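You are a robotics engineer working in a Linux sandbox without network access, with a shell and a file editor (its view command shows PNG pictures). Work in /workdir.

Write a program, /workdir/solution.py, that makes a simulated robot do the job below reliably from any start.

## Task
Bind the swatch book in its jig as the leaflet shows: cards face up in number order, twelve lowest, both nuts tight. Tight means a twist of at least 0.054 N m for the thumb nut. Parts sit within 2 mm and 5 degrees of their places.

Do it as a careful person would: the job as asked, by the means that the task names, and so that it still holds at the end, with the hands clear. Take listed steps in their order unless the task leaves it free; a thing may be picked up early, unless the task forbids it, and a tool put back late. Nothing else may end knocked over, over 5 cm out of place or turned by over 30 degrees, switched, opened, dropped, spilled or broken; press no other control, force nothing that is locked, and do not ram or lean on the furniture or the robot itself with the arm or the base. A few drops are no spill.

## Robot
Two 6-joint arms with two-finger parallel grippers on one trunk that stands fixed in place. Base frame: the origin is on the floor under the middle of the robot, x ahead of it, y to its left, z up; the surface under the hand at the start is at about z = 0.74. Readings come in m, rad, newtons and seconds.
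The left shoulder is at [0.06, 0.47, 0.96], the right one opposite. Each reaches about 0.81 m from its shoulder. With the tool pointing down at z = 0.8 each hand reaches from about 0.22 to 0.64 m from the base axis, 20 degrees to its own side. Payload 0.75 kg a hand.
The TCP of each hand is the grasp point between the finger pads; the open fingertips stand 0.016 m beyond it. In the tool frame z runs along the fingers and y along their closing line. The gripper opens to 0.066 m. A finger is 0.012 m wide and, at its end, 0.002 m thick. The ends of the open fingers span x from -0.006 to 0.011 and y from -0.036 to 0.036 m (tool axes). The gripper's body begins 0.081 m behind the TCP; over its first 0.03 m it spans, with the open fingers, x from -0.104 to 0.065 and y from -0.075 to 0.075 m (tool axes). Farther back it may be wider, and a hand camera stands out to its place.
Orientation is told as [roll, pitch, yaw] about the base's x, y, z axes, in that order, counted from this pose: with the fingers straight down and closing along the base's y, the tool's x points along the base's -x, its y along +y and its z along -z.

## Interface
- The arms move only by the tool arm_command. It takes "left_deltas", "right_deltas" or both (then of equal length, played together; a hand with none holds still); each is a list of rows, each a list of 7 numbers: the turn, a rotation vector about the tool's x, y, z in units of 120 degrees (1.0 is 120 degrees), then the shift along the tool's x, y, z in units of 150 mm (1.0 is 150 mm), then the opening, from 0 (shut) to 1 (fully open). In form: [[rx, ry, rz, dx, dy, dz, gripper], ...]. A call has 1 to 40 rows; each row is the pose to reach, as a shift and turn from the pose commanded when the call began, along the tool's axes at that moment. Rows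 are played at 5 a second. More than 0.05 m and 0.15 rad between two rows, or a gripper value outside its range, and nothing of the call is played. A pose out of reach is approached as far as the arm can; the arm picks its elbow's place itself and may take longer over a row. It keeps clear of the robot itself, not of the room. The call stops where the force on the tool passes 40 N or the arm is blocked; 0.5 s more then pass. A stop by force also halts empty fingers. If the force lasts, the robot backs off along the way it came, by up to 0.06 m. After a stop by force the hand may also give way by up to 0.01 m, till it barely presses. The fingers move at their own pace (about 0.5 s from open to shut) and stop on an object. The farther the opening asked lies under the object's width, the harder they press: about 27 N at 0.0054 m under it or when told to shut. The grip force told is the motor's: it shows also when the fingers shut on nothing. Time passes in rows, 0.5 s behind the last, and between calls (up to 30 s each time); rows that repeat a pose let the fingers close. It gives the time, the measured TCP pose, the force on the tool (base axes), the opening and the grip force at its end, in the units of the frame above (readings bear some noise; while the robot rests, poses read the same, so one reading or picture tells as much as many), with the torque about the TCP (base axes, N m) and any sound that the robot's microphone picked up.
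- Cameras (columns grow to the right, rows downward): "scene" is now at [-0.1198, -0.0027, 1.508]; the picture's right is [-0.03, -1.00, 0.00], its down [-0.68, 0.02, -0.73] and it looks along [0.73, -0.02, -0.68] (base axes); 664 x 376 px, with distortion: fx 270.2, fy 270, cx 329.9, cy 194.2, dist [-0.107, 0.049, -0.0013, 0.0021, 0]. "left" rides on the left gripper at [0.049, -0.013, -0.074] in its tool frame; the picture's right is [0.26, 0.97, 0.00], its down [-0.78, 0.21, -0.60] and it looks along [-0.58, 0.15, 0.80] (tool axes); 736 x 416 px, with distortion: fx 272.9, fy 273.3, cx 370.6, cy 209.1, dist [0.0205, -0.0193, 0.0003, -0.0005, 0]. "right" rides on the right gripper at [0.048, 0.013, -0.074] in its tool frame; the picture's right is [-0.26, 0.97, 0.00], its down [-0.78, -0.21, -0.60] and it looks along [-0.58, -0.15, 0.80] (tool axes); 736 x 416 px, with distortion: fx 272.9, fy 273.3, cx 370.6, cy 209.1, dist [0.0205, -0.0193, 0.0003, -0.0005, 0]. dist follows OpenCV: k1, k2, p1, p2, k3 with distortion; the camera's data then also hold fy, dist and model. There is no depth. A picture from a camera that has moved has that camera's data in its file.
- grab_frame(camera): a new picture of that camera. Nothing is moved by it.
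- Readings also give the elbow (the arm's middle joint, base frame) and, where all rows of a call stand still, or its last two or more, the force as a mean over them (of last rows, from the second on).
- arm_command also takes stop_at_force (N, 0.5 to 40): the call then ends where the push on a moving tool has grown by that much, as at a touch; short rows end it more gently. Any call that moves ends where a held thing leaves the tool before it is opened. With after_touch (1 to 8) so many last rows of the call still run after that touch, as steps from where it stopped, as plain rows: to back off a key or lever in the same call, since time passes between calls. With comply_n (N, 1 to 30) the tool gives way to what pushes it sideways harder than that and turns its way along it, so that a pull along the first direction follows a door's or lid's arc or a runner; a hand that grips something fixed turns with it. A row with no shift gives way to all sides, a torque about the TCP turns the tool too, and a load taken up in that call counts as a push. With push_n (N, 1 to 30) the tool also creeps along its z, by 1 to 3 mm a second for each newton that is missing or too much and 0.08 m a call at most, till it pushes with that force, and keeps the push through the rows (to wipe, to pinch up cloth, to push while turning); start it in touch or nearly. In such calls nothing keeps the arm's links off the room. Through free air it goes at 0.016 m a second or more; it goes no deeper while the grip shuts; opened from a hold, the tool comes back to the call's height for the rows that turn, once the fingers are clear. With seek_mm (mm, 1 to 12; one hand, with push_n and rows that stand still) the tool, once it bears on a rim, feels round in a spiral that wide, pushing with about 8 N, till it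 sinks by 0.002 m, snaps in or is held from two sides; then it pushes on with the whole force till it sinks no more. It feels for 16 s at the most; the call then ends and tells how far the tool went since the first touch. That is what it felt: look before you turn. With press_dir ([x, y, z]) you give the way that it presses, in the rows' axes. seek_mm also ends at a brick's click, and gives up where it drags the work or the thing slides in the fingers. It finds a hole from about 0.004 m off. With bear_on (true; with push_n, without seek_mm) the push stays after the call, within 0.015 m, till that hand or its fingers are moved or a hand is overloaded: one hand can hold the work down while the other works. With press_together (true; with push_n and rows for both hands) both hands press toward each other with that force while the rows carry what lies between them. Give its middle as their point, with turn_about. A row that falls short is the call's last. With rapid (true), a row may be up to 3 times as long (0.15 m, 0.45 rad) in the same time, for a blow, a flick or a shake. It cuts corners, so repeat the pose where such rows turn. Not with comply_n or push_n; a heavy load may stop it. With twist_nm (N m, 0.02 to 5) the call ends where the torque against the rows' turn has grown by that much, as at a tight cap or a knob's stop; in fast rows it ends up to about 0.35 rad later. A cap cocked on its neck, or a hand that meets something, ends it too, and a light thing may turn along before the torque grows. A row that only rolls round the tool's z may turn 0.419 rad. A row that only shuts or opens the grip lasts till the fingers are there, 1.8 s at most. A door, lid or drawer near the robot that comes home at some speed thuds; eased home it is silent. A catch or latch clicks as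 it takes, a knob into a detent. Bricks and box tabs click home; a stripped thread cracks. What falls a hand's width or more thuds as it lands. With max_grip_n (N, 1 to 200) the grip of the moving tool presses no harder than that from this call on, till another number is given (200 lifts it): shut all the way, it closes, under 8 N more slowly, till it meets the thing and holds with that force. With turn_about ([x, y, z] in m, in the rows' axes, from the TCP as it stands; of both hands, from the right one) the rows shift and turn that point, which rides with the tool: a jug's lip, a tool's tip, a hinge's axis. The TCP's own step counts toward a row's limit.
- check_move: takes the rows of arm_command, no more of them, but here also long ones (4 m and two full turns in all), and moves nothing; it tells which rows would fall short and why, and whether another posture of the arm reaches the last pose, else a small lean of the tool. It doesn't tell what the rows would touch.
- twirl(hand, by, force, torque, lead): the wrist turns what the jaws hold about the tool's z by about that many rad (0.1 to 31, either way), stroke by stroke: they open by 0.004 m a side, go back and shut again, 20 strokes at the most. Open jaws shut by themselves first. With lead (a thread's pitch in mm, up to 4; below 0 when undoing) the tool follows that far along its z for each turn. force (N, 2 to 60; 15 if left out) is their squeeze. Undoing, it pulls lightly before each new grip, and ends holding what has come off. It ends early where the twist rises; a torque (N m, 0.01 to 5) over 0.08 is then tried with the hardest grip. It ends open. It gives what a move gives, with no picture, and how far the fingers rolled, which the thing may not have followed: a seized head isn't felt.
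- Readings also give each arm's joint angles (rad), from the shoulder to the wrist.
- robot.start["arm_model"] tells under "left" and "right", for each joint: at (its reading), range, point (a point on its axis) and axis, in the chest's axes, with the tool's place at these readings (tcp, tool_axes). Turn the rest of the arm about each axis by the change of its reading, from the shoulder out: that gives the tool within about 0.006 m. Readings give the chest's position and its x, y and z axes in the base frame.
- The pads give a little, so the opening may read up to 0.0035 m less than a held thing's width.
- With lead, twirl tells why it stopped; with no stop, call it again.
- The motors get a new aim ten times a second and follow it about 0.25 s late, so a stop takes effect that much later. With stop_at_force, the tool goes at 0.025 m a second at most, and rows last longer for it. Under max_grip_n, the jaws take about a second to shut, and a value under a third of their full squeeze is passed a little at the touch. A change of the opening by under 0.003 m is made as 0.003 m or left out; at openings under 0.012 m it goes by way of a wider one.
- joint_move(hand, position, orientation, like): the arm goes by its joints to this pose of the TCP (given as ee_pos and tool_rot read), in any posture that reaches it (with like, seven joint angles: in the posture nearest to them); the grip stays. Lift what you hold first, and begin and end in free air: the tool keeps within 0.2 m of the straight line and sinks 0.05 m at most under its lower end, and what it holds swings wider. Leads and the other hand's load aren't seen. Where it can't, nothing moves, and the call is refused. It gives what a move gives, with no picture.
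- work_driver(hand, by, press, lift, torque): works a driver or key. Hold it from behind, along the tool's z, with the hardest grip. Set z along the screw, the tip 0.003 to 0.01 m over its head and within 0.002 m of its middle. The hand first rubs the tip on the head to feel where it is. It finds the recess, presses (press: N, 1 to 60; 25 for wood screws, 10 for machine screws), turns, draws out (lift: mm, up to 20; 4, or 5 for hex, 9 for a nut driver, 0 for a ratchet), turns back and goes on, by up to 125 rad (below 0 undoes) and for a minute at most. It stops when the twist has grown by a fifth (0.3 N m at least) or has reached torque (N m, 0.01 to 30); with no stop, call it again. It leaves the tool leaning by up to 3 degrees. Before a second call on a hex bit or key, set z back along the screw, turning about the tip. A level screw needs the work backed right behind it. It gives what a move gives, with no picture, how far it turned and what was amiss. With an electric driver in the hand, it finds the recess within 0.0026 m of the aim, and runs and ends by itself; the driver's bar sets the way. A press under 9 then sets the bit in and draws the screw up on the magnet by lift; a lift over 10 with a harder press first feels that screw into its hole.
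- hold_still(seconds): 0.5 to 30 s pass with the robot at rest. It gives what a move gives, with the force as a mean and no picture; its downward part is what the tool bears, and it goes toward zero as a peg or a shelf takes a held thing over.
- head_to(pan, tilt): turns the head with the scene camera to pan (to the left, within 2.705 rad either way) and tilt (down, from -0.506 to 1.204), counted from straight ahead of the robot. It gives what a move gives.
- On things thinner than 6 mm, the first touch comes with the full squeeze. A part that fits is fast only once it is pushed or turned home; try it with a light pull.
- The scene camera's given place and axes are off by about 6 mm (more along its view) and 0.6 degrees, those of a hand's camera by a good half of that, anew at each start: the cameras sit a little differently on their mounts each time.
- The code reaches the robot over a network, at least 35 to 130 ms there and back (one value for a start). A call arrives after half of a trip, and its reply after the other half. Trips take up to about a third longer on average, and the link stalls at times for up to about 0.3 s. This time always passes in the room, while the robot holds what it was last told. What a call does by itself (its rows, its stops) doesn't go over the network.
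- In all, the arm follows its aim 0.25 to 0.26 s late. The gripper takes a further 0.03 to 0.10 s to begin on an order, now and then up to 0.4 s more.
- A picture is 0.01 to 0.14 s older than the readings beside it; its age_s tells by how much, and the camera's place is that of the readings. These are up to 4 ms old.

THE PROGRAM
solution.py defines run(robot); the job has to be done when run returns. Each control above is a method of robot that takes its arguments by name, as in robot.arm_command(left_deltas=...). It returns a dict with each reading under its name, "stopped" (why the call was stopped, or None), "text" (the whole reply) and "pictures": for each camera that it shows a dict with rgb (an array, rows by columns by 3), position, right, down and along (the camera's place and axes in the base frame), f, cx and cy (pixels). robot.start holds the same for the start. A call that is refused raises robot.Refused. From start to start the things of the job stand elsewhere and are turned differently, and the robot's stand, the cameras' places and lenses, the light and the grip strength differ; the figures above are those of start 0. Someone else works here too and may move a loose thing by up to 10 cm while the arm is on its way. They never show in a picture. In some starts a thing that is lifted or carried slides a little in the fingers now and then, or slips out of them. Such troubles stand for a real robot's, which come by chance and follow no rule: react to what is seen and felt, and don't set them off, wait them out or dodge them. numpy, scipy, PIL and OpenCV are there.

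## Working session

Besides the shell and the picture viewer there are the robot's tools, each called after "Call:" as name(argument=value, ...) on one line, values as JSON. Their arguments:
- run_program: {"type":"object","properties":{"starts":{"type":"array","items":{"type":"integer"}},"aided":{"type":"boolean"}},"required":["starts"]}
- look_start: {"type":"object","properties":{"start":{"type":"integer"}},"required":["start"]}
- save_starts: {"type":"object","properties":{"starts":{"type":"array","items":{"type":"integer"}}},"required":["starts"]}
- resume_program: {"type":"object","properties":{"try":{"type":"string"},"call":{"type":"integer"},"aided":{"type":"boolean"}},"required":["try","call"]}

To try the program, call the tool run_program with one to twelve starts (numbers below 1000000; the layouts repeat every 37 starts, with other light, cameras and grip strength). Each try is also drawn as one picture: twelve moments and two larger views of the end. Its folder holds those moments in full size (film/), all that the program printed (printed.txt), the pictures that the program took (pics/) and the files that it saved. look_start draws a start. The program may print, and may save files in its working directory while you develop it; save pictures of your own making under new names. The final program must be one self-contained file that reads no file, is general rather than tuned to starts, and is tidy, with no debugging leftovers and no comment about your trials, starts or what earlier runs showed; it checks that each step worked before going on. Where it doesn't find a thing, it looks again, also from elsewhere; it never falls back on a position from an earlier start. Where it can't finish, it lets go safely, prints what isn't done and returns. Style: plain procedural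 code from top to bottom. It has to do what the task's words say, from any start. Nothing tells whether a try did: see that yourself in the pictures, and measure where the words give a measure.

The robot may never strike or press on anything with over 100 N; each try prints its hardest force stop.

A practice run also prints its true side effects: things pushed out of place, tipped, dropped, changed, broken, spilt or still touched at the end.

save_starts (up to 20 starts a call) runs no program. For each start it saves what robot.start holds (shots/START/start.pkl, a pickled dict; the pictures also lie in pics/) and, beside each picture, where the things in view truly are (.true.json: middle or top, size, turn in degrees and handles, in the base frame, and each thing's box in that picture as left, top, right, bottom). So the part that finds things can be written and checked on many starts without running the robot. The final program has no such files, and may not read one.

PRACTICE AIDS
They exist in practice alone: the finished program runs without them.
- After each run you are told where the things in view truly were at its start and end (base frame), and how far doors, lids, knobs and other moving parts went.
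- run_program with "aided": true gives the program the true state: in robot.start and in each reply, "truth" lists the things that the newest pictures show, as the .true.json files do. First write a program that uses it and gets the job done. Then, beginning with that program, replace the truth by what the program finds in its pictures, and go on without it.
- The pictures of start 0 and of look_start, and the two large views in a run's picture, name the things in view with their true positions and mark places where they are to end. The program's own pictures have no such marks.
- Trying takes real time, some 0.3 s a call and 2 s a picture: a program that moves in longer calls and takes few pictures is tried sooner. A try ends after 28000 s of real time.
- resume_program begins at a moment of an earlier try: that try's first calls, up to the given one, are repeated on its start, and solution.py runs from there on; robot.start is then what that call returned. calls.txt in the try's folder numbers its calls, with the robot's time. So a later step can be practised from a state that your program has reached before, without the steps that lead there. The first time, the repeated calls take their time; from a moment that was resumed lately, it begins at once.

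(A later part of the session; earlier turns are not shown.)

```bash
cd /workdir; cat src/c_vision.py src/d_shapes.py
```

```text
# ---------------------------------------------------------------- pictures

CONTRAST = 0.04                                 # a channel's change per pixel that counts as a clear edge

# One finger in the tool frame, y counted from its inner face: three straight edges and the corners of its hull.
FINGER_EDGES = np.array([[[8.9, 3.5, 13.1], [14.3, 14.2, -12.8]], [[0.0, -0.1, 15.4], [6.0, -0.1, 15.4]],
                         [[-17.4, 4.3, -30.0], [-2.9, 0.3, 10.5]]]) * MM
FINGER_HULLS = [np.array([[8.3, 2.3, 16], [8.3, 0, 16], [-1, 0, 16], [22, 31, -53], [-27, 0, -62], [22, 0, -53]]) * MM,
                np.array([[25, 0, -45], [30, 0, -53], [25, 24, -45], [30, 24, -53], [0, 34, -75], [-27, 0, -62],
                          [5, 0, -80]]) * MM]


def make_view(picture, T):
    rgb = picture["rgb"].astype(np.float32)
    return Record(lens=picture, T=T, rgb=rgb, free=np.ones(rgb.shape[:2], np.uint8), channels={})


def hand_view(arm):
    """A picture from the hand's camera, with the fingers masked out."""
    view = make_view(arm.robot.grab_frame(camera=arm.side)["pictures"][arm.side], arm.T @ arm.mount)
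    view.arm, view.q, view.tool, view.opening = arm, arm.q, arm.T, arm.opening
    for hull, side in itertools.product(FINGER_HULLS, (1, -1)):
        mask_out(view, apply(arm.T, (hull + (0, arm.opening / 2, 0)) * (1, side, 1)), 4)
    return view


def scene_view(robot):
    picture = robot.grab_frame(camera="scene")["pictures"]["scene"]
    return make_view(picture, camera_pose(picture))


def project(view, points):
    """Pixels of points in the base frame."""
    p = (points - view.T[:3, 3]) @ view.T[:3, :3]
    x, y = (p[..., k] / np.maximum(p[..., 2], 1e-3) for k in (0, 1))
    lens = view.lens
    k1, k2, p1, p2, k3 = lens["dist"]
    r = np.minimum(x * x + y * y, 3.0)
    radial = 1 + r * (k1 + r * (k2 + r * k3))
    xc, yc = np.clip(x, -2, 2), np.clip(y, -2, 2)
    u = lens["cx"] + lens["f"] * (x * radial + 2 * p1 * xc * yc + p2 * (r + 2 * xc * xc))
    v = lens["cy"] + lens["fy"] * (y * radial + 2 * p2 * xc * yc + p1 * (r + 2 * yc * yc))
    return np.clip(np.stack([u, v], -1), -2e4, 2e4)


def sample(image, pixels):
    """Values of an image at a two-dimensional array of pixels; zero outside it."""
    return cv2.remap(image, pixels.astype(np.float32), None, cv2.INTER_LINEAR)


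def mask_out(view, corners, margin):
    """Mark the convex body with these corners as hiding what is behind it."""
    points = np.concatenate([a + np.linspace(0, 1, 8)[:, None] * (b - a) for a, b in itertools.combinations(corners, 2)])
    points = points[(points - view.T[:3, 3]) @ view.T[:3, 2] > 5 * MM]
    hull = cv2.convexHull(project(view, points).round().astype(np.int32))
    cv2.fillConvexPoly(view.free, hull, 0)
    cv2.polylines(view.free, [hull], True, 0, 2 * margin)


def channel(view, name):
    """The picture in colour, or as one number a pixel in which a material stands out as high."""
    if name not in view.channels:
        smooth = cv2.GaussianBlur(view.rgb, (0, 0), 0.7) / 255
        r, g, b = cv2.split(smooth)
        view.channels[name] = {"colour": lambda: smooth,
                               "white": lambda: np.minimum(np.minimum(r, g), b),
                               "dark": lambda: 1 - np.maximum(np.maximum(r, g), b),
                               "navy": lambda: 1.5 * (b - r) / (b + r + 0.12),
                               "red": lambda: 2.5 * (r - g) / (r + g + 0.12),
                               "brass": lambda: (g - b) / (g + b + 0.12)}[name]()
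    return view.channels[name]


def unhidden(view, pixels):
    return sample(view.free.astype(np.float32), pixels) > 0.99


def patch(view, name, T, box):
    """A channel's values over a rectangle of a part's face, as far as that is in sight."""
    x, y = np.meshgrid(np.linspace(*box[:2], 24), np.linspace(*box[2:], 12))
    pixels = project(view, apply(T, np.stack([x, y, 0 * x], -1)))
    return sample(channel(view, name), pixels)[unhidden(view, pixels)]


# ---------------------------------------------------------------- finding a shape in a picture

def find_pattern(view, shape, name, centre, span):
    """Match a shape's pattern in a channel as seen from above, on the level of a centre and within span of it.

    Gives the poses that match, the best first.
    """
    grid, yaws = shape.grid, shape.yaws
    half = int(shape.radius / grid) + 1
    xs, ys = (centre[k] + grid * np.arange(-int(span / grid) - half, int(span / grid) + half + 1) for k in (0, 1))
    pixels = project(view, np.stack(np.broadcast_arrays(xs[:, None], ys[None], centre[2]), -1))
    seen = unhidden(view, pixels).astype(np.float32)
    image = sample(channel(view, name), pixels) * seen
    u, v = np.mgrid[-half:half + 1, -half:half + 1] * grid
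    scores = []
    for yaw in yaws:
        value, weight = shape.pattern(u * np.cos(yaw) + v * np.sin(yaw), v * np.cos(yaw) - u * np.sin(yaw))
        n, a, aa, b, bb, ab = (cv2.matchTemplate(i, (weight * k).astype(np.float32), cv2.TM_CCORR) for i, k in (
            (seen, 1), (image, 1), (image * image, 1), (seen, value), (seen, value * value), (image, value)))
        n = np.maximum(n, 1.0)
        spread = (aa - a * a / n + n * CONTRAST ** 2) * (bb - b * b / n + n * 0.003)
        scores.append((ab - a * b / n) / np.sqrt(np.maximum(spread, 1e-9)) * np.minimum(1, n / weight.sum() / 0.5))
    best, which = np.max(scores, 0), np.argmax(scores, 0)
    size = 2 * (half // 3) + 1
    peaks = np.argwhere((best == cv2.dilate(best, np.ones((size, size)))) & (best > 0.3))
    return [level_pose(xs[i + half], ys[j + half], centre[2], yaws[which[i, j]])
            for i, j in sorted(peaks, key=lambda peak: -best[tuple(peak)])]


def line_edge(a, b, spacing=3 * MM):
    """Points and directions along an edge.  Seen from the camera, the higher values lie to an edge's left."""
    a, b = np.asarray(a, float), np.asarray(b, float)
    count = max(2, int(norm(b - a) / spacing))
    return np.hstack([a + (np.arange(count)[:, None] + 0.5) / count * (b - a), np.tile(unit(b - a), (count, 1))])


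def ring_edge(centre, radius, count):
    angle = np.linspace(0, 2 * np.pi, count, endpoint=False)[:, None]
    out = np.hstack([np.cos(angle), np.sin(angle), 0 * angle])
    return np.hstack([centre + radius * out, np.cross(UP, out)])


def cylinder_edges(top, radius, height, eye, count):
    """The outline of an upright cylinder as seen from an eye."""
    ring, down = ring_edge(top, radius, count), UP * height
    near = ((ring[:, :2] - top[:2]) * (eye[:2] - ring[:, :2])).sum(1) > 0
    ring[near, :3] -= down
    spacing = 2 * np.pi * radius / count * norm(eye - top) / max(norm((eye - top)[:2]), 1 * MM)
    side = radius * unit(np.cross(UP, eye - top))
    if spacing > height / 2:
        return ring
    return np.vstack([ring, line_edge(top - side, top - side - down, spacing),
                      line_edge(top + side - down, top + side, spacing)])


def box_edges(x0, x1, y0, y1, z=0.0, eye=None, depth=0.0, spacing=3 * MM):
    """The rim of a rectangle; with an eye, the outline of the box of that depth under it."""
    corners = np.array([[x1, y0, z], [x1, y1, z], [x0, y1, z], [x0, y0, z]])
    edges = []
    for a, b in zip(corners, np.roll(corners, -1, 0)):
        near = eye is not None and np.cross(b - a, UP) @ (eye - a) > 0
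        edges.append(line_edge(a - UP * depth * near, b - UP * depth * near, spacing))
    return np.vstack(edges)


def flipped(edges):
    return edges * (1, 1, 1, -1, -1, -1)


def measure_edges(view, name, edges, T, radius):
    """Look for edges in a channel, within a radius of where pose T has them.

    Gives, for the points in sight, their places in the shape, their pixels as found, their normals and strengths.
    """
    at = project(view, apply(T, edges[:, :3]))
    along = unit(project(view, apply(T, edges[:, :3] + 0.1 * MM * edges[:, 3:])) - at)
    normal = np.stack([along[:, 1], -along[:, 0]], 1)
    offsets = np.arange(-radius - 1, radius + 1.01, 0.5)
    pixels = at[:, None] + normal[:, None] * offsets[:, None]
    free, profile = unhidden(view, pixels), sample(channel(view, name), pixels)
    slope = profile[:, 2:] - profile[:, :-2]
    slope = (norm(slope, axis=2) if name == "colour" else slope) * (free[:, 2:] & free[:, :-2]) / CONTRAST
    nearness = 1 - 0.6 * (offsets[2:-2] / radius) ** 2
    crest = (slope[:, 1:-1] >= slope[:, :-2]) & (slope[:, 1:-1] >= slope[:, 2:])
    k = (np.tanh(slope[:, 1:-1] / 3) * crest * nearness).argmax(1) + 1
    low, peak, high = (slope[np.arange(len(k)), k + d] for d in (-1, 0, 1))
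    offset = offsets[k + 1] + np.clip(0.25 * (low - high) / np.minimum(low - 2 * peak + high, -1e-6), -0.5, 0.5)
    middle = len(offsets) // 2
    seen = free[:, middle - 3:middle + 4].all(1)
    return Record(view=view, points=edges[seen, :3], pixels=(at + normal * offset[:, None])[seen], normals=normal[seen],
                  strength=(peak * crest[np.arange(len(k)), k - 1])[seen], count=len(edges))


def fit_edges(views, shape, guess, doubt, radii=(8, 5, 3, 2, 2)):
    """The pose that lays the shape's edges on those in the views.  doubt is the guess's standard error, six numbers.

    The result also tells what share of the edges is in sight, what share of those was found, and the fit's information.
    """
    T, kinds = guess, len(shape.channels)
    swell = np.zeros(kinds)                     # by how many pixels each channel's high areas spread
    prior = np.diag(np.r_[doubt, [0.4] * kinds] ** -2.0)
    for radius in radii:
        found = [measure_edges(view, name, edges, T, radius) for view in views
                 for name, edges in zip(shape.channels, shape.edges(apply(inv(T), view.T[:3, 3])))]
        strength = np.concatenate([f.strength for f in found])
        kind = np.eye(kinds)[np.concatenate([np.full(len(f.points), k % kinds) for k, f in enumerate(found)])]
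        if len(strength) < 6:
            return Record(T=guess, seen=0.0, support=0.0, information=prior[:6, :6])

        def misses(T):
            return kind @ swell + np.concatenate([((project(f.view, apply(T, f.points)) - f.pixels) * f.normals).sum(1)
                                                  for f in found])

        miss = misses(T)
        J = np.column_stack([(misses(nudged(T, step)) - miss) / 1e-5 for step in 1e-5 * np.eye(6)] + [kind])
        for scale in (radius / 2, radius / 3, radius / 4):
            weight = np.clip(strength, 0, 1) ** 2 / (1 + (miss / scale) ** 2) ** 2 / (2 * scale) ** 2
            information = J.T @ (J * weight[:, None])
            step = -np.linalg.solve(information + prior, J.T @ (weight * miss) + prior @ np.r_[difference(T, guess), swell])
            T, swell = nudged(T, step), swell + step[6:]
            miss = misses(T)
    good = (np.abs(miss) < 1.0) & (strength > 0.5)
    return Record(T=T, seen=len(good) / sum(f.count for f in found), support=((good @ kind + 1) / (kind.sum(0) + 2)).min(),
                  information=inv(inv(information + prior)[:6, :6]) - prior[:6, :6])


# ---------------------------------------------------------------- the things of the job

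LENGTH, WIDTH, THICK = 130 * MM, 56 * MM, 3 * MM                # of cards and covers
HOLES = np.array([[54, 18, 0], [54, -18, 0]]) * MM
HOLE_RADIUS = 3.25 * MM
POST_HEIGHT, POST_RADIUS = 50 * MM, 2.5 * MM
BAR_THICK, NUT_HEIGHT, NUT_RADIUS = 4 * MM, 8 * MM, 8 * MM
JIG_BASE, JIG_BED, JIG_WALLS = 18 * MM, 10 * MM, 16 * MM        # the base's height, and heights over the base
BOARD_TOP, RAIL_TOP = TABLE + 6 * MM, TABLE + 14 * MM
ON_RAILS = RAIL_TOP + THICK

# Rectangles in a part's frame: x from, x to, y from, y to.
PLATE = np.array([-LENGTH, LENGTH, -WIDTH, WIDTH]) / 2
SWATCH = np.array([-37, 39, -23.2, 12.8]) * MM
COVER_PICTURE = np.array([-56.5, 0, -20.4, 20.4]) * MM
BAR_PLATE = np.array([-9, 9, -28, 28]) * MM
JIG_PLATE = np.array([-85, 85, -60, 60]) * MM
JIG_STRIPE = np.array([76, 81, -34, 34]) * MM


def inside(x, y, box, margin=0.0):
    return (x > box[0] - margin) & (x < box[1] + margin) & (y > box[2] - margin) & (y < box[3] + margin)


def hole_edges(holes):
    return np.vstack([ring_edge(hole, HOLE_RADIUS, 16) for hole in holes])


def post_edges(eye, stack=0.0):
    """The outline of the back cover's posts above a stack of that height."""
    height = POST_HEIGHT - 0.5 * MM
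    return np.vstack([cylinder_edges(hole + UP * height, POST_RADIUS, height - stack, eye, 12) for hole in HOLES])


def card_pattern(x, y):
    ink = inside(x, y, SWATCH) * np.interp(x, SWATCH[:2] * (1, -0.4), (0.3, 0.7))
    ink += 0.25 * inside(x, y, np.array([-61, -44, -14, 9]) * MM)
    return 0.4 + 0.6 * inside(x, y, PLATE) - ink, inside(x, y, PLATE, 7 * MM)


def bar_pattern(x, y):
    return inside(x, y, BAR_PLATE) * 1.0, inside(x, y, BAR_PLATE, 4 * MM) & (np.hypot(x, abs(y) - 18 * MM) > 4 * MM)


def nut_pattern(x, y):
    r = np.hypot(x, y)
    return (r < NUT_RADIUS) * np.where(r < 3 * MM, 0.6, 1.0), r < NUT_RADIUS + 6 * MM


def finger_shape(opening):
    edges = np.vstack([line_edge(b, a, 2 * MM) for a, b in FINGER_EDGES + (0, opening / 2, 0)])
    return Record(channels=["dark"], edges=lambda eye: [np.vstack([edges, flipped(edges) * (1, -1, 1, 1, -1, 1)])])


def posts_shape(stack):
    return Record(channels=["colour"], edges=lambda eye: [post_edges(eye, stack)])


def brass_share(view, T, box):
    """How much of a rectangle looks like brass, be it yellow or agleam."""
    brass, dark = patch(view, "brass", T, box), patch(view, "dark", T, box)
    return ((brass > 0.25) | ((dark < 0.03) & (brass > 0.04))).sum() / max(len(brass), 1)


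def navy_share(view, T, box):
    navy = patch(view, "navy", T, box)
    return (navy > 0.15).sum() / max(len(navy), 1)


def rectangle(x, y, length, width):
    return np.array([x - length / 2, x + length / 2, y - width / 2, y + width / 2]) * MM


def grip(x, y, yaw, width, depths, cost=0.0):
    """Where the fingertips go on a part, the camera's side, and how deep under its face they may go, the best first."""
    return Record(at=np.array([x, y, 0.0]) * MM, yaw=yaw * DEG, width=width * MM, depths=np.array(depths) * MM, cost=cost)


# A shape is found by its pattern (values, and where they count) in some channels, on a grid and at some yaws.  It is
# fitted by one set of edges for each of its channels, and known by its stuff.  Its tops are rectangles at some heights.
ALL_ROUND = np.arange(0, 360, 15) * DEG
PLATE_GRIPS = [grip(x, 0, 0, 56, (6, 4.5, 3), abs(x - 20) / 40) for x in (20, 5, -10, -25)]
CARD = Record(
    pattern=card_pattern, found_in=["white"], radius=80 * MM, grid=4 * MM, yaws=ALL_ROUND, channels=["white"],
    edges=lambda eye: [np.vstack([box_edges(*PLATE), flipped(hole_edges(HOLES)),
                                  flipped(box_edges(*SWATCH, spacing=5 * MM))])],
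    stuff=lambda view, T: 1.0, tops=[(0, PLATE)], thick=THICK, grips=PLATE_GRIPS, force=10)
FRONT = Record(
    pattern=lambda x, y: (1.0 * inside(x, y, PLATE) - inside(x, y, COVER_PICTURE), inside(x, y, PLATE, 7 * MM)),
    found_in=["navy"], radius=80 * MM, grid=4 * MM, yaws=ALL_ROUND, channels=["navy", "white"],
    edges=lambda eye: [box_edges(*PLATE, eye=eye, depth=THICK), box_edges(*COVER_PICTURE)],
    stuff=lambda view, T: navy_share(view, T, rectangle(32, 0, 56, 50)), tops=[(0, PLATE)], thick=THICK,
    grips=PLATE_GRIPS, force=10)
BACK = Record(
    pattern=lambda x, y: (1.0 * inside(x, y, PLATE), inside(x, y, PLATE, 10 * MM)),
    found_in=["navy"], radius=84 * MM, grid=4 * MM, yaws=ALL_ROUND[:12], channels=["navy", "colour"],
    edges=lambda eye: [box_edges(*PLATE, eye=eye, depth=THICK), post_edges(eye)],
    stuff=lambda view, T: navy_share(view, T, 0.9 * PLATE) ** 2,
    tops=[(0, PLATE)] + [(z * MM, rectangle(54, y, 5, 5)) for y in (18, -18) for z in (20, 35, 50)], thick=THICK,
    grips=[grip(54, 0, yaw, 41, (-18, -28), yaw / 360) for yaw in (0, 180)]
    + [grip(54, y, yaw, 5, (-22, -30), 3.0) for y in (18, -18) for yaw in range(0, 360, 30)], force=20)
BAR = Record(
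    pattern=bar_pattern, found_in=["brass", "dark"], radius=35 * MM, grid=2 * MM, yaws=ALL_ROUND[:12],
    channels=["colour", "colour"],
    edges=lambda eye: [box_edges(*BAR_PLATE, eye=eye, depth=BAR_THICK, spacing=2 * MM), hole_edges(HOLES * (0, 1, 0))],
    stuff=lambda view, T: brass_share(view, T, 0.85 * BAR_PLATE), tops=[(0, BAR_PLATE)], thick=BAR_THICK,
    grips=[grip(0, y, yaw, 18, (5, 4), abs(y) / 8) for y in (0, 10, -10, 20, -20) for yaw in (90, 270)]
    + [grip(0, 0, yaw, 56, (5, 4), 0.5) for yaw in (0, 180)], force=20)
NUT = Record(
    pattern=nut_pattern, found_in=["brass", "dark", "white"], radius=14 * MM, grid=1 * MM, yaws=[0.0],
    channels=["colour", "dark"],
    edges=lambda eye: [cylinder_edges(np.zeros(3), NUT_RADIUS, NUT_HEIGHT, eye, 32), ring_edge(np.zeros(3), 2.7 * MM, 16)],
    stuff=lambda view, T: brass_share(view, T, rectangle(0, 0, 11, 11)),
    tops=[(0, rectangle(0, 0, a, b)) for a, b in ((16, 7), (12, 12), (7, 16))], thick=NUT_HEIGHT,
    grips=[grip(0, 0, yaw, 16, (6.5, 5)) for yaw in range(0, 360, 20)], force=15)
JIG = Record(
    pattern=lambda x, y: (0.4 * inside(x, y, JIG_PLATE) + inside(x, y, JIG_STRIPE), inside(x, y, JIG_PLATE, 12 * MM)),
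    found_in=["red"], radius=120 * MM, grid=4 * MM, yaws=np.arange(0, 360, 10) * DEG, channels=["red", "red"],
    edges=lambda eye: [box_edges(*JIG_PLATE, eye=eye, depth=JIG_BASE), box_edges(*JIG_STRIPE, spacing=2 * MM)],
    stuff=lambda view, T: 1.0, thick=JIG_BASE,
    tops=[(0, JIG_PLATE), (JIG_BED, rectangle(0, 0, 130, 48))] + [(JIG_WALLS, rectangle(x, 0, 5, 68)) for x in (69.5, -69.5)]
    + [(JIG_WALLS, rectangle(x, y, 14, 4)) for x in (60, -60) for y in (32, -32)],
    grips=[grip(x, 0, yaw, 48, (-1.5,), abs(x) / 30) for x in (0, 20, -20, 35, -35) for yaw in (0, 180)], force=200)
RAILS = [(x + side * 45, y) for x in (75, -75) for y in (123, 41, -41, -123) for side in (1, -1)]
BOARD = Record(
    tops=[(0, rectangle(0, 0, 300, 322))] + [(RAIL_TOP - BOARD_TOP, rectangle(x, y, 8, 44)) for x, y in RAILS], force=20)
LEAFLET = Record(tops=[(z * MM, rectangle(0, -z / 4 - 50, 340, 100)) for z in (40, 80, 120, 160, 240)])
```

```bash
cd /workdir; cat src/e_survey.py src/f_find.py src/g_plan.py; cat dev.py; cat solution.py
```

```text
# ---------------------------------------------------------------- survey: the cards' places and the arms' errors

# The swatch of cards 1 to 12 as the leaflet shows it, as a share of the card's white.
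SWATCH_COLOURS = np.array([[1.0, 1.0, 0.39], [0.92, 0.73, 0.29], [1.0, 0.57, 0.29], [0.97, 0.26, 0.28],
                           [1.0, 0.66, 0.79], [0.62, 0.34, 0.78], [0.22, 0.32, 0.83], [0.31, 0.86, 0.88],
                           [0.37, 0.67, 0.29], [0.63, 0.35, 0.25], [0.76, 0.78, 0.83], [0.3, 0.29, 0.31]])
ERROR_SIZES = np.r_[[6 * MM] * 3, [0.6 * DEG] * 3, [1.5 * DEG] * 6, [4 * MM] * 3, [0.25 * DEG] * 3]


def view_pose(arm, point, yaw, distance, lean=(0, 0, 0)):
    """A pose from which the hand's camera sees a point clear of the fingers."""
    R = turn(lean) @ turn(UP * yaw) @ FINGERS_DOWN
    return leant_into_reach(arm, pose(point - R @ (0.049 - 0.36 * distance, 0, distance - 0.074), R), np.asarray(point))


def swatch_colour(view, T):
    """A card's swatch as a share of its white; None if too little of it is in sight."""
    swatch, face = patch(view, "colour", T, np.array([-12, 36, -20, 10]) * MM), patch(view, "colour", T, rectangle(15, 0, 70, 53))
    return np.median(swatch, 0) / np.percentile(face, 85, axis=0) if len(swatch) > 100 else None


def sighting(view, fit, floor, **more):
    """A fitted pose in the camera's frame, with the matrix that turns a miss in its own axes into standard errors."""
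    axes = np.kron(np.eye(2), fit.T[:3, :3])
    spread = axes.T @ inv(fit.information + np.eye(6)) @ axes + np.diag(np.repeat(floor, 3) ** 2)
    return Record(T=inv(view.T) @ fit.T, scale=np.linalg.cholesky(inv(spread)).T, **more)


def sight_fingers(arm):
    view = make_view(hand_view(arm).lens, arm.nominal_mount)
    fit = fit_edges([view], finger_shape(arm.opening), np.eye(4), [4 * MM] * 3 + [0.25 * DEG] * 3, (24, 14, 8, 4, 2, 2))
    if fit.support < 0.6:
        raise Trouble(f"the {arm.side} camera does not show its fingers")
    arm.fingers, arm.sightings = sighting(view, fit, (0.05 * MM, 0.1 * DEG)), []
    set_errors(arm, np.r_[np.zeros(12), difference(inv(arm.fingers.T), arm.nominal_mount)])


def sight_cards(view, cards):
    """Add the cards in a view to the arm's sightings, and those not seen before to the list of cards."""
    for guess in find_pattern(view, CARD, "white", (*view.T[:2, 3], ON_RAILS), 0.4)[:18]:
        fit = fit_edges([view], CARD, guess, [10 * MM] * 3 + [5 * DEG] * 3)
        colour, ray = swatch_colour(view, fit.T), view.T[:3, 3] - fit.T[:3, 3]
        if fit.support < 0.8 or fit.seen < 0.6 or colour is None or norm(ray) > 0.5 or unit(ray)[2] < 0.5:
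            continue
        costs = [norm(card.T[:2, 3] - fit.T[:2, 3]) / 0.1 + norm(card.colours[0] - colour) / 0.5 for card in cards]
        if min(costs, default=1) >= 1:
            cards.append(Record(T=level_pose(*fit.T[:2, 3], ON_RAILS, yaw_of(fit.T)), colours=[]))
            costs.append(0)
        cards[np.argmin(costs)].colours.append(colour)
        view.arm.sightings.append(sighting(view, fit, (0.2 * MM, 0.1 * DEG), q=tuple(view.q), card=np.argmin(costs)))


def calibrate(arms, cards):
    """Find the arms' errors and the cards' places that explain all sightings.  Gives the typical misfit."""
    def miss(seen, T):
        D = inv(seen.T) @ T
        error = seen.scale @ np.r_[D[:3, 3], cv2.Rodrigues(D[:3, :3])[0][:, 0]]
        return error / (1 + error @ error / 30) ** 0.25

    def misses(unknowns):
        result = []
        for card, (x, y, yaw) in zip(cards, unknowns[18 * len(arms):].reshape(-1, 3)):
            card.T = level_pose(x, y, ON_RAILS, yaw)
        for arm, errors in zip(arms, unknowns[:18 * len(arms)].reshape(-1, 18)):
            set_errors(arm, errors)
            cameras = {q: inv(true_pose(arm, q) @ arm.mount) for q in {seen.q for seen in arm.sightings}}
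            result += [errors / ERROR_SIZES, miss(arm.fingers, inv(arm.mount))]
            result += [miss(seen, cameras[seen.q] @ cards[seen.card].T) for seen in arm.sightings]
        return np.concatenate(result)

    first = np.concatenate([arm.errors for arm in arms] + [(*card.T[:2, 3], yaw_of(card.T)) for card in cards])
    misfit = misses(least_squares(misses, first, x_scale=0.01, ftol=1e-3, max_nfev=12).x)
    for arm in arms:
        take_reading(arm, arm.reply)
    return np.sqrt(np.mean(misfit ** 2))


def survey(arms):
    """Look at the cards from many postures.  Gives their poses by number and leaves the arms calibrated."""
    cards = []
    for arm in arms:
        park(arm)
        sight_fingers(arm)
    for arm in arms:
        side = np.sign(arm.shoulder[1])
        for x, y in ((0.38, 0.3), (0.28, 0.2), (0.46, 0.15)):
            move(arm, view_pose(arm, (x, side * y, ON_RAILS), np.pi, 0.32))
            sight_cards(hand_view(arm), cards)
            calibrate(arms, cards)
        if not cards:
            raise Trouble("no cards are in sight")
        places = np.array([card.T[:3, 3] for card in cards])
        middle = places[np.argsort(-side * places[:, 1])[:4]].mean(0)
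        for x, y, yaw, distance, lean in ((-.04, -.12, 90, .22, (0, 0)), (.02, -.06, 90, .17, (20, 0)),
                                          (-.06, .0, 90, .16, (-20, 10)), (.0, .0, 135, .25, (0, -25)),
                                          (-.06, .0, 180, .15, (0, 15)), (.0, -.04, 235, .2, (15, -10)),
                                          (-.04, -.08, 270, .17, (-15, 0))):
            move(arm, view_pose(arm, middle + (x, side * y, 0), yaw * DEG, distance, np.r_[lean, 0] * DEG))
            sight_cards(hand_view(arm), cards)
        misfit = calibrate(arms, cards)
        print(arm.side, len(cards), len(arm.sightings), misfit)
        park(arm)
    colours = np.array([np.median(card.colours, 0) for card in cards])
    found, numbers = linear_sum_assignment(norm(colours[:, None] - SWATCH_COLOURS, axis=2))
    return {number + 1: cards[k].T for k, number in zip(found, numbers)}


# ---------------------------------------------------------------- finding the things

LEVEL = np.r_[[8 * MM] * 2, 0.7 * MM, [0.4 * DEG] * 2, 6 * DEG]     # doubts of a pose whose height is known,
LOOSE = np.r_[[8 * MM] * 3, [10 * DEG] * 2, 6 * DEG]                # of one that is guessed from a pattern
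NEAR = np.r_[[3 * MM] * 2, 1.5 * MM, [2 * DEG] * 2, 3 * DEG]        # and of one that was measured before
FOUND = 0.72                                                        # the score from which a fit is believed


def make_thing(name, shape, T=None, number=None):
    return Record(name=name, shape=shape, T=T, number=number, placed=False)


def colour_fits(job, card, colour):
    """Is this the swatch of that card rather than that of another one which is still to be bound?"""
    misses = {other.number: norm(colour - SWATCH_COLOURS[other.number - 1])
              for other in job.things if other.number and (not other.placed or other.number == card.number + 1)}
    return misses[card.number] < min(0.45, min(misses.values()) + 0.1)


def fit_thing(job, views, thing, guess, doubt, radii=(8, 5, 3, 2, 2)):
    """Fit a thing to the views from a guess, and give the fit a score between 0 and 1."""
    fit = fit_edges(views, thing.shape, guess, doubt, radii)
    stuff = max(thing.shape.stuff(view, fit.T) for view in views)
    fit.score = fit.support * min(1.0, fit.seen / 0.45) * min(1.0, stuff / 0.75)
    colour = swatch_colour(views[-1], fit.T) if thing.number else None
    twins = [other for other in job.things if other is not thing and other.shape is thing.shape is NUT and other.T is not None]
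    if (colour is not None and not colour_fits(job, thing, colour)) or fit.T[2, 3] < TABLE - 8 * MM \
            or any(norm(twin.T[:2, 3] - fit.T[:2, 3]) < 12 * MM for twin in twins):
        fit.score = 0.0
    return fit


def ranked(fits):
    return sorted(fits, key=lambda fit: -fit.score)


def look_for(job, view, thing, centre, span):
    """The fits of a thing in a view within span of a centre, the best first."""
    shape = thing.shape
    levels = [TABLE + JIG_BASE if shape is JIG else TABLE + 13 * MM]
    if shape is not JIG and job.jig.T is not None and norm(job.jig.T[:2, 3] - centre[:2]) < span + 0.08:
        levels += [TABLE + 40 * MM, TABLE + 70 * MM][:1 + job.back.placed]
    guesses = [guess @ level_pose(0, 0, 0, yaw) for level in levels for name in shape.found_in
               for guess in find_pattern(view, shape, name, (*centre[:2], level), span)[:8 if thing.number else 4]
               for yaw in (0, np.pi)[:1 + (shape is BACK)]]
    fits = ranked(fit_thing(job, [view], thing, guess, LEVEL if shape is JIG else LOOSE) for guess in guesses)
    if shape is not JIG and not any(fit.score > 0.88 for fit in fits):
        likely = sorted(guesses, key=lambda guess: -shape.stuff(view, guess))[:2] + [fit.T for fit in fits[:2]]
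        tilts = [pose(R=turn(np.array(way) * 16 * DEG)) for way in ((1, 0, 0), (-1, 0, 0), (0, 1, 0), (0, -1, 0))]
        fits += [fit_thing(job, [view], thing, T @ tilt, LOOSE) for T in likely for tilt in tilts]
    return ranked(fits)


def facing_yaw(arm, point):
    """The yaw at which the hand has its camera toward its shoulder."""
    return np.arctan2(*(arm.shoulder - point)[1::-1])


def nearer_arm(job, point):
    return min(job.arms, key=lambda arm: norm(arm.shoulder - point))


def close_look(job, thing, point, span):
    """Look for a thing near a point from two sides, and tell if it was found."""
    arm, views, fits = nearer_arm(job, point), [], []
    distance = 0.13 + 0.75 * min(thing.shape.radius, 0.1) + 0.8 * max(0.0, span - 0.04)
    for swing in (-30 * DEG, 35 * DEG):
        travel(job, arm, view_pose(arm, point, facing_yaw(arm, point) + swing, distance))
        views.append(hand_view(arm))
        fits = ranked(fits + look_for(job, views[-1], thing, point, span)[:3])
        if fits and fits[0].score > 0.6:
            point = fits[0].T[:3, 3]
    fits = ranked(fit_thing(job, views, thing, fit.T, LEVEL if thing.shape is JIG else LOOSE) for fit in fits)
    if fits and fits[0].score > FOUND:
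        thing.T = fits[0].T
        return True
    return False


def search(job, things, near):
    """Look over the table, beginning near a point, until all of the things are found."""
    missing = list(things)
    spots = [np.array([x, y, TABLE]) for x in (0.28, 0.42, 0.56, 0.68) for y in np.arange(-0.55, 0.56, 0.22)]
    spots.sort(key=lambda spot: norm(spot - near))
    for swing, spot in itertools.product((0, 60 * DEG), spots):
        arm = nearer_arm(job, spot)
        travel(job, arm, view_pose(arm, spot, facing_yaw(arm, spot) + swing, 0.25))
        view = hand_view(arm)
        for thing in list(missing):
            for fit in look_for(job, view, thing, spot, 0.2)[:1]:
                if fit.score > 0.5 and close_look(job, thing, fit.T[:3, 3], 0.03):
                    missing.remove(thing)
                    if thing.shape is NUT:
                        continue
        if not missing:
            return
    raise Trouble("not found: " + ", ".join(thing.name for thing in missing))


def locate(job, thing):
    """Find a thing again that is not where it was."""
    point = np.r_[thing.T[:2, 3], np.clip(thing.T[2, 3], TABLE, TABLE + 0.05)]
    if not (close_look(job, thing, point, 0.04) or close_look(job, thing, point, 0.15)):
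        search(job, [thing], point)


# ---------------------------------------------------------------- planning grasps

# Points on one finger (y from its inner face) and on the gripper's body, in the tool frame.
FINGER_POINTS = np.array([(x, y, z) for z, xs, out in ((15.5, (-1, 3.5, 8.3), 2.3), (10, (-3, 3.5, 9.5), 4.8),
                                                       (2, (-6, 2, 11), 8), (-8, (-9.5, 2, 13), 12), (-20, (-14, -4, 6, 16), 17),
                                                       (-35, (-19, -7, 6, 19), 24), (-50, (-24, -8, 10, 30), 30))
                          for x in xs for y in (0, out / 2, out)]) * MM
BODY_POINTS = np.array([(x, y, z) for x in (-104, -70, -35, 0, 35, 65) for y in range(-75, 76, 25) for z in (-81, -111)]
                       + [(x, y, -68) for x in (35, 50, 65) for y in (-30, 0, 30)]) * MM
HOVER = 35 * MM


def ground(job, points, margin=0.0, without=()):
    """The height of whatever stands on the table at or within a margin of the points."""
    heights = np.full(points.shape[:-1], TABLE)
    for thing in job.things:
        if thing.T is None or any(thing is other for other in without):
            continue
        into = inv(thing.T[:2, :2]).T
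        for z, box in thing.shape.tops:
            origin = apply(thing.T, UP * z)
            local = (points[..., :2] - origin[:2]) @ into
            top = origin[2] + local @ thing.T[2, :2]
            heights = np.where(inside(local[..., 0], local[..., 1], box, margin), np.maximum(heights, top), heights)
    return heights


def finger_points(opening):
    return np.vstack([(FINGER_POINTS + (0, opening / 2, 0)) * (1, side, 1) for side in (1, -1)])


def is_clear(job, points, margin, without=()):
    return np.all(points[:, 2] > ground(job, points, margin, without) - 0.3 * MM)


def crowding(job, thing, hand, width, opening):
    """A cost that grows as the fingers come closer to other things, or None if the hand would hit one."""
    if is_clear(job, apply(hand, BODY_POINTS) - UP * 8 * MM, 12 * MM):
        for cost, margin in ((0.0, 2.9 * MM), (1.0, 1.9 * MM), (3.0, 0.9 * MM)):
            if is_clear(job, apply(hand, finger_points(opening)), margin) \
                    and is_clear(job, apply(hand, finger_points(width)), margin, [thing]):
                return cost
    return None


def strain(arm, hand, rise):
    """A cost that grows as the arm nears its limits at a pose and up to a rise above it, or None beyond them."""
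    farthest = max(stretch(arm, hand), stretch(arm, shifted(hand, z=rise)))
    roll = roll_and_lean(arm, hand)[0]
    if farthest > REACH or abs(roll) > 165 * DEG:
        return None
    away = wrist_centre(hand) - arm.shoulder
    q = joints_for(arm, hand, np.r_[np.arctan2(away[1], away[0]) - arm.heading, arm.home[1:3], 0, arm.home[4], -roll])
    if off_by(hand, true_pose(arm, q)) > 0.5 * MM or abs(q[5]) > 168 * DEG or q[4] < 12 * DEG:
        return None
    return max(0.0, farthest - REACH + 0.025) / 0.012 + max(0.0, 30 * DEG - q[4]) / (10 * DEG) + (roll / np.pi) ** 2


def grasps(thing, arms, leans):
    """All ways to take a thing that the arms are long enough for, the best first."""
    options = []
    for hold, lean in itertools.product(thing.shape.grips, leans):
        across = turn(UP * hold.yaw)[:, 1]
        for rank, depth in enumerate(hold.depths):
            hand = hand_pose(hold.at + UP * (4.7 * MM * abs(np.sin(lean)) - depth), hold.yaw, across * lean)
            if thing.shape is NUT and lean == 0:
                hand[:2, 3] = 0
            options += [Record(arm=arm, hand=hand, width=hold.width, depth=depth,
                               cost=hold.cost + 0.7 * rank + (lean / (22 * DEG)) ** 2)
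                        for arm in arms if stretch(arm, thing.T @ hand) < REACH]
    return sorted(options, key=lambda option: option.cost)


def plan_grasp(job, thing, goals=None, arms=None, leans=np.arange(-40, 41, 5) * DEG):
    """The best grasp of a thing, in its own frame, with which the hand also gets to one of the goals; or None."""
    best = None
    for option in grasps(thing, arms or job.arms, leans):
        if best and option.cost >= best.cost:
            break
        arm, hand = option.arm, thing.T @ option.hand
        ends = [(0.0, None)] if goals is None else [(strain(arm, goal @ option.hand, 0.06), goal) for goal in goals]
        ends = [end for end in ends if end[0] is not None]
        start = strain(arm, hand, HOVER) if ends else None
        if start is None:
            continue
        end, goal = min(ends, key=lambda end: end[0])
        for extra, gap in ((0.0, 10 * MM), (0.8, 6 * MM)):
            opening = min(option.width + gap + 8 * MM * (option.width < 6 * MM), FULL_OPENING)
            crowd = crowding(job, thing, hand, option.width, opening)
            if crowd is not None and (best is None or option.cost + start + end + crowd + extra < best.cost):
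                best = Record(**{**vars(option), "cost": option.cost + start + end + crowd + extra}, opening=opening, goal=goal)
    return best


# dev hooks: record views, compare with truth
import sys,pickle,time,copy
sys.path.insert(0,'/workdir')
import book
from book import *
np.set_printoptions(precision=2,suppress=True,linewidth=200)
NAMES='lemon ochre orange scarlet rose violet ultramarine turquoise sap burnt slate lamp'.split()
VIEWS=[]
_hv=book.hand_view
def hv(arm,*a,**k):
    v=_hv(arm,*a,**k)
    VIEWS.append(dict(side=arm.side,q=arm.q,T=v.T,tool=arm.T,opening=arm.opening,lens={k:x for k,x in v.lens.items() if k!='rgb'},png=cv2.imencode('.png',v.lens['rgb'])[1],free=cv2.imencode('.png',v.free)[1],t=arm.reply['t'],tag=TAG[0]))
    return v
TAG=['']
book.hand_view=hv;hand_view=hv
def save(**k): pickle.dump(dict(views=VIEWS,**k),open('log.pkl','wb'))
def load_view(d):
    v=make_view(dict(d['lens'],rgb=cv2.imdecode(d['png'],1)),d['T']);v.free=cv2.imdecode(d['free'],0);v.tool=d['tool'];v.q=d['q'];v.opening=d['opening'];v.side=d['side'];v.tag=d.get('tag');return v
def truth(r): return {t['name'].split()[0]:t for t in r.get('truth',[])}
def armstate(arm): return {k:v for k,v in vars(arm).items() if k not in('robot','reply')}
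import sys
sys.path.insert(0,'/workdir')
from dev import *
def run(robot):
    t0=time.time();tr=truth(robot.start)
    gf=robot.grab_frame
    def grab(**k):
        r=gf(**k)
        for t in r.get('truth',[]): tr[t['name'] if 'nut' in t['name'] else t['name'].split()[0]]=t
        return r
    robot.grab_frame=grab
    arms=[make_arm(robot,s) for s in('left','right')];cards=None
    try:
        cards=survey(arms)
        E=np.array([(T[:2,3]-tr[NAMES[n-1]]['centre'][:2])*1e3 for n,T in sorted(cards.items())]);print(len(E),E.mean(0),np.abs(E-E.mean(0)).max(0))
        jig=np.array(tr['binding']['centre'])
        arm=arms[1];TAG[0]='sweep'
        for x,y in((-.17,0),(-.17,-.2),(-.17,-.4),(0,-.4),(0,-.2),(0,0),(.15,-.1),(.15,-.35)):
            move(arm,view_pose(arm,(jig[0]+x,jig[1]+y,TABLE),np.pi,.25));hand_view(arm)
        for name in['back','spine']+[n for n in tr if 'nut' in n]:
            TAG[0]=name;p=np.array(tr[name]['centre'])
            for yaw,d,lean in((180,.19,(0,0)),(130,.17,(-15,0))):
                move(arm,view_pose(arm,p,yaw*DEG,d-.03*(name!='back'),np.r_[lean,0]*DEG));hand_view(arm)
        print([(n,t['size']) for n,t in tr.items() if 'nut' in n],time.time()-t0)
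    finally:
        save(cards=cards,arms=[armstate(a) for a in arms],truth=tr)
```

View /workdir/start0/pics/000_scene.png

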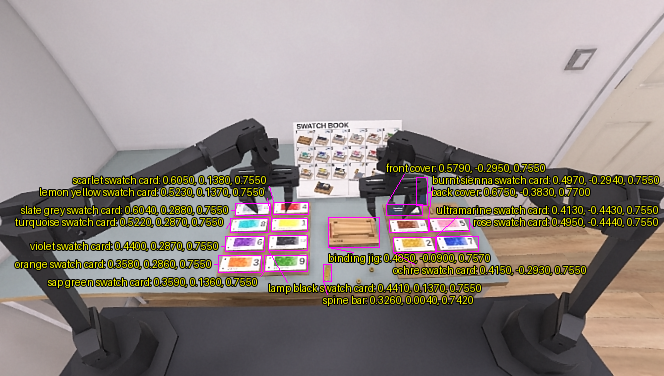

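```bash
cd /workdir; cat lay.py; python lay.py; cat show.py
```

```text
import json,numpy as np
for s in range(37):
    tr={}
    for c in('left','right','scene'): tr.update({t['name'].split()[0]:t for t in json.load(open(f'shots/{s}/pics/000_{c}.true.json'))['things']})
    f=lambda n:(f"({tr[n]['centre'][0]:.2f},{tr[n]['centre'][1]:.2f},{tr[n]['foot_top_z'][0]*1e3-740:.0f}) y{tr[n]['yaw']:.0f} t{tr[n]['tilt']} r{np.hypot(tr[n]['centre'][0]-.06,tr[n]['centre'][1]+.47):.2f}" if n in tr else '-')
    print(s,'jig',tr['binding']['centre'][:2],'back',f('back'),'bar',f('spine'),[ (k,t['size']) for k,t in tr.items() if 'nut' in t['name']])
0 jig [0.485, -0.09] back (0.68,-0.38,0) y165 t3 r0.62 bar (0.33,0.00,0) y-99 t0 r0.54 []
1 jig [0.485, 0.06] back (0.64,-0.31,0) y-175 t9 r0.60 bar (0.48,-0.14,17) y-31 t0 r0.53 []
2 jig [0.485, 0.01] back (0.63,-0.38,0) y33 t11 r0.57 bar (0.43,-0.38,17) y38 t0 r0.38 []
3 jig [0.435, -0.04] back (0.33,-0.31,6) y90 t4 r0.31 bar (0.29,-0.08,0) y89 t0 r0.46 []
4 jig [0.435, 0.01] back (0.50,-0.42,0) y-172 t6 r0.44 bar (0.62,-0.30,0) y38 t0 r0.58 []
5 jig [0.485, 0.01] back (0.67,-0.38,0) y-1 t7 r0.62 bar (0.33,-0.23,6) y-178 t0 r0.36 []
6 jig [0.485, 0.06] back (0.64,-0.34,0) y154 t9 r0.59 bar (0.36,-0.17,6) y40 t13 r0.43 []
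7 jig [0.485, -0.04] back (0.67,-0.36,0) y71 t7 r0.62 bar (0.36,-0.43,6) y12 t0 r0.30 []
8 jig [0.435, -0.14] back (0.51,-0.57,-3) y77 t13 r0.46 bar (0.32,-0.07,0) y158 t0 r0.47 []
9 jig [0.435, 0.01] back (0.62,-0.35,0) y179 t3 r0.58 bar (0.39,-0.42,0) y-146 t8 r0.34 []
10 jig [0.535, 0.01] back (0.74,-0.32,0) y70 t0 r0.69 bar (0.36,-0.25,0) y-39 t12 r0.37 []
11 jig [0.485, 0.06] back (0.68,-0.26,0) y-80 t0 r0.65 bar (0.33,-0.25,6) y-28 t0 r0.35 []
12 jig [0.535, -0.09] back (0.74,-0.41,0) y-160 t3 r0.68 bar (0.43,0.04,0) y164 t0 r0.63 []
13 jig [0.485, -0.04] back (0.66,-0.38,0) y-64 t16 r0.61 bar (0.32,-0.45,6) y149 t0 r0.26 []
14 jig [0.535, -0.09] back (0.71,-0.48,0) y-139 t7 r0.65 bar (0.44,-0.47,6) y177 t0 r0.38 []
15 jig [0.435, -0.04] back (0.62,-0.34,0) y-109 t5 r0.58 bar (0.27,-0.34,6) y-165 t0 r0.25 []
16 jig [0.535, 0.01] back (0.71,-0.39,0) y-90 t7 r0.66 bar (0.53,-0.44,0) y-75 t12 r0.47 []
17 jig [0.385, 0.01] back (0.54,-0.33,0) y-80 t20 r0.50 bar (0.49,-0.06,0) y98 t0 r0.60 []
18 jig [0.485, 0.01] back (0.32,-0.39,6) y93 t0 r0.27 bar (0.54,-0.25,17) y57 t0 r0.52 []
19 jig [0.385, -0.09] back (0.52,-0.43,6) y16 t10 r0.46 bar (0.41,-0.25,17) y33 t0 r0.41 []
20 jig [0.435, 0.06] back (0.63,-0.28,0) y-14 t7 r0.60 bar (0.29,0.04,0) y-116 t0 r0.56 []
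21 jig [0.535, 0.01] back (0.74,-0.30,0) y-141 t7 r0.70 bar (0.47,-0.16,6) y-137 t20 r0.51 []
22 jig [0.435, -0.09] back (0.56,-0.37,0) y-177 t10 r0.51 bar (0.39,-0.46,17) y63 t0 r0.33 []
23 jig [0.485, -0.04] back (0.59,-0.46,0) y161 t13 r0.53 bar (0.33,-0.05,0) y-105 t0 r0.50 []
24 jig [0.435, 0.01] back (0.57,-0.34,4) y38 t6 r0.53 bar (0.57,-0.09,0) y167 t7 r0.64 []
25 jig [0.535, 0.01] back (0.68,-0.34,14) y-110 t0 r0.63 bar (0.50,-0.19,17) y-154 t0 r0.52 []
26 jig [0.485, 0.01] back (0.31,-0.34,6) y-91 t0 r0.28 bar (0.57,-0.19,17) y-150 t0 r0.58 []
27 jig [0.435, 0.06] back (0.56,-0.38,0) y173 t7 r0.51 bar (0.28,0.10,0) y-161 t0 r0.61 []
28 jig [0.435, 0.01] back (0.60,-0.39,0) y166 t9 r0.54 bar (0.30,0.04,0) y-106 t0 r0.56 []
29 jig [0.535, -0.04] back (0.69,-0.46,0) y-144 t5 r0.63 bar (0.39,-0.20,6) y-80 t0 r0.43 []
30 jig [0.435, 0.01] back (0.58,-0.36,0) y170 t9 r0.53 bar (0.32,0.04,0) y-64 t0 r0.57 []
31 jig [0.535, -0.04] back (0.72,-0.40,0) y171 t3 r0.67 bar (0.35,-0.30,0) y146 t13 r0.33 []
32 jig [0.535, -0.04] back (0.72,-0.34,0) y171 t7 r0.67 bar (0.51,-0.42,13) y134 t8 r0.45 []
33 jig [0.435, -0.09] back (0.61,-0.46,0) y153 t4 r0.55 bar (0.48,-0.50,17) y-106 t0 r0.42 []
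34 jig [0.485, 0.06] back (0.60,-0.24,0) y-179 t12 r0.59 bar (0.48,-0.07,17) y-96 t0 r0.58 []
35 jig [0.535, -0.04] back (0.73,-0.37,0) y-85 t0 r0.68 bar (0.37,-0.47,0) y163 t11 r0.31 []
36 jig [0.485, 0.06] back (0.67,-0.25,0) y14 t7 r0.65 bar (0.62,-0.06,0) y84 t23 r0.69 []
# show.py run out cols scale idx...   (views from log.pkl, with mask outline)
from dev import *
def outline(v):
    im=v.rgb.astype(np.uint8).copy();c,_=cv2.findContours(v.free,cv2.RETR_LIST,cv2.CHAIN_APPROX_NONE);cv2.drawContours(im,c,-1,(255,0,0));return im
def grid(ims,cols,out):
    H=max(i.shape[0] for i in ims);W=max(i.shape[1] for i in ims);M=np.zeros(((len(ims)+cols-1)//cols*H,cols*W,3),np.uint8)
    for k,i in enumerate(ims): M[k//cols*H:k//cols*H+i.shape[0],k%cols*W:k%cols*W+i.shape[1]]=i
    cv2.imwrite(out,M[...,::-1])
if __name__=='__main__':
    L=pickle.load(open(f'runs/{sys.argv[1]}/log.pkl','rb'));cols=int(sys.argv[2]);sc=float(sys.argv[3]);ims=[]
    idx=[]
    for a in sys.argv[4:]: idx+=list(range(*map(int,a.split(':')))) if ':' in a else [int(a)]
    for k in idx:
        v=load_view(L['views'][k]);im=cv2.resize(outline(v),None,fx=sc,fy=sc,interpolation=cv2.INTER_AREA if sc<1 else cv2.INTER_CUBIC);cv2.putText(im,f'{k} {v.side} {v.tag}',(4,im.shape[0]-6),0,.6,(255,0,255),2);ims.append(im)
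    grid(ims,cols,'pics/m.png')
```

```bash
cd /workdir; python show.py runs/008_start4 2 1 21 24 32 33 29 30; ls pics/m.png
```

```text
pics/m.pngTraceback (most recent call last):
  File "/workdir/show.py", line 10, in <module>
    L=pickle.load(open(f'runs/{sys.argv[1]}/log.pkl','rb'));cols=int(sys.argv[2]);sc=float(sys.argv[3]);ims=[]
                  ~~~~^^^^^^^^^^^^^^^^^^^^^^^^^^^^^^^^^^^^
FileNotFoundError: [Errno 2] No such file or directory: 'runs/runs/008_start4/log.pkl'
```

```bash
cd /workdir; python show.py 008_start4 2 1 21 24 32 33 29 30; ls pics/m.png
```

```text
pics/m.png
```

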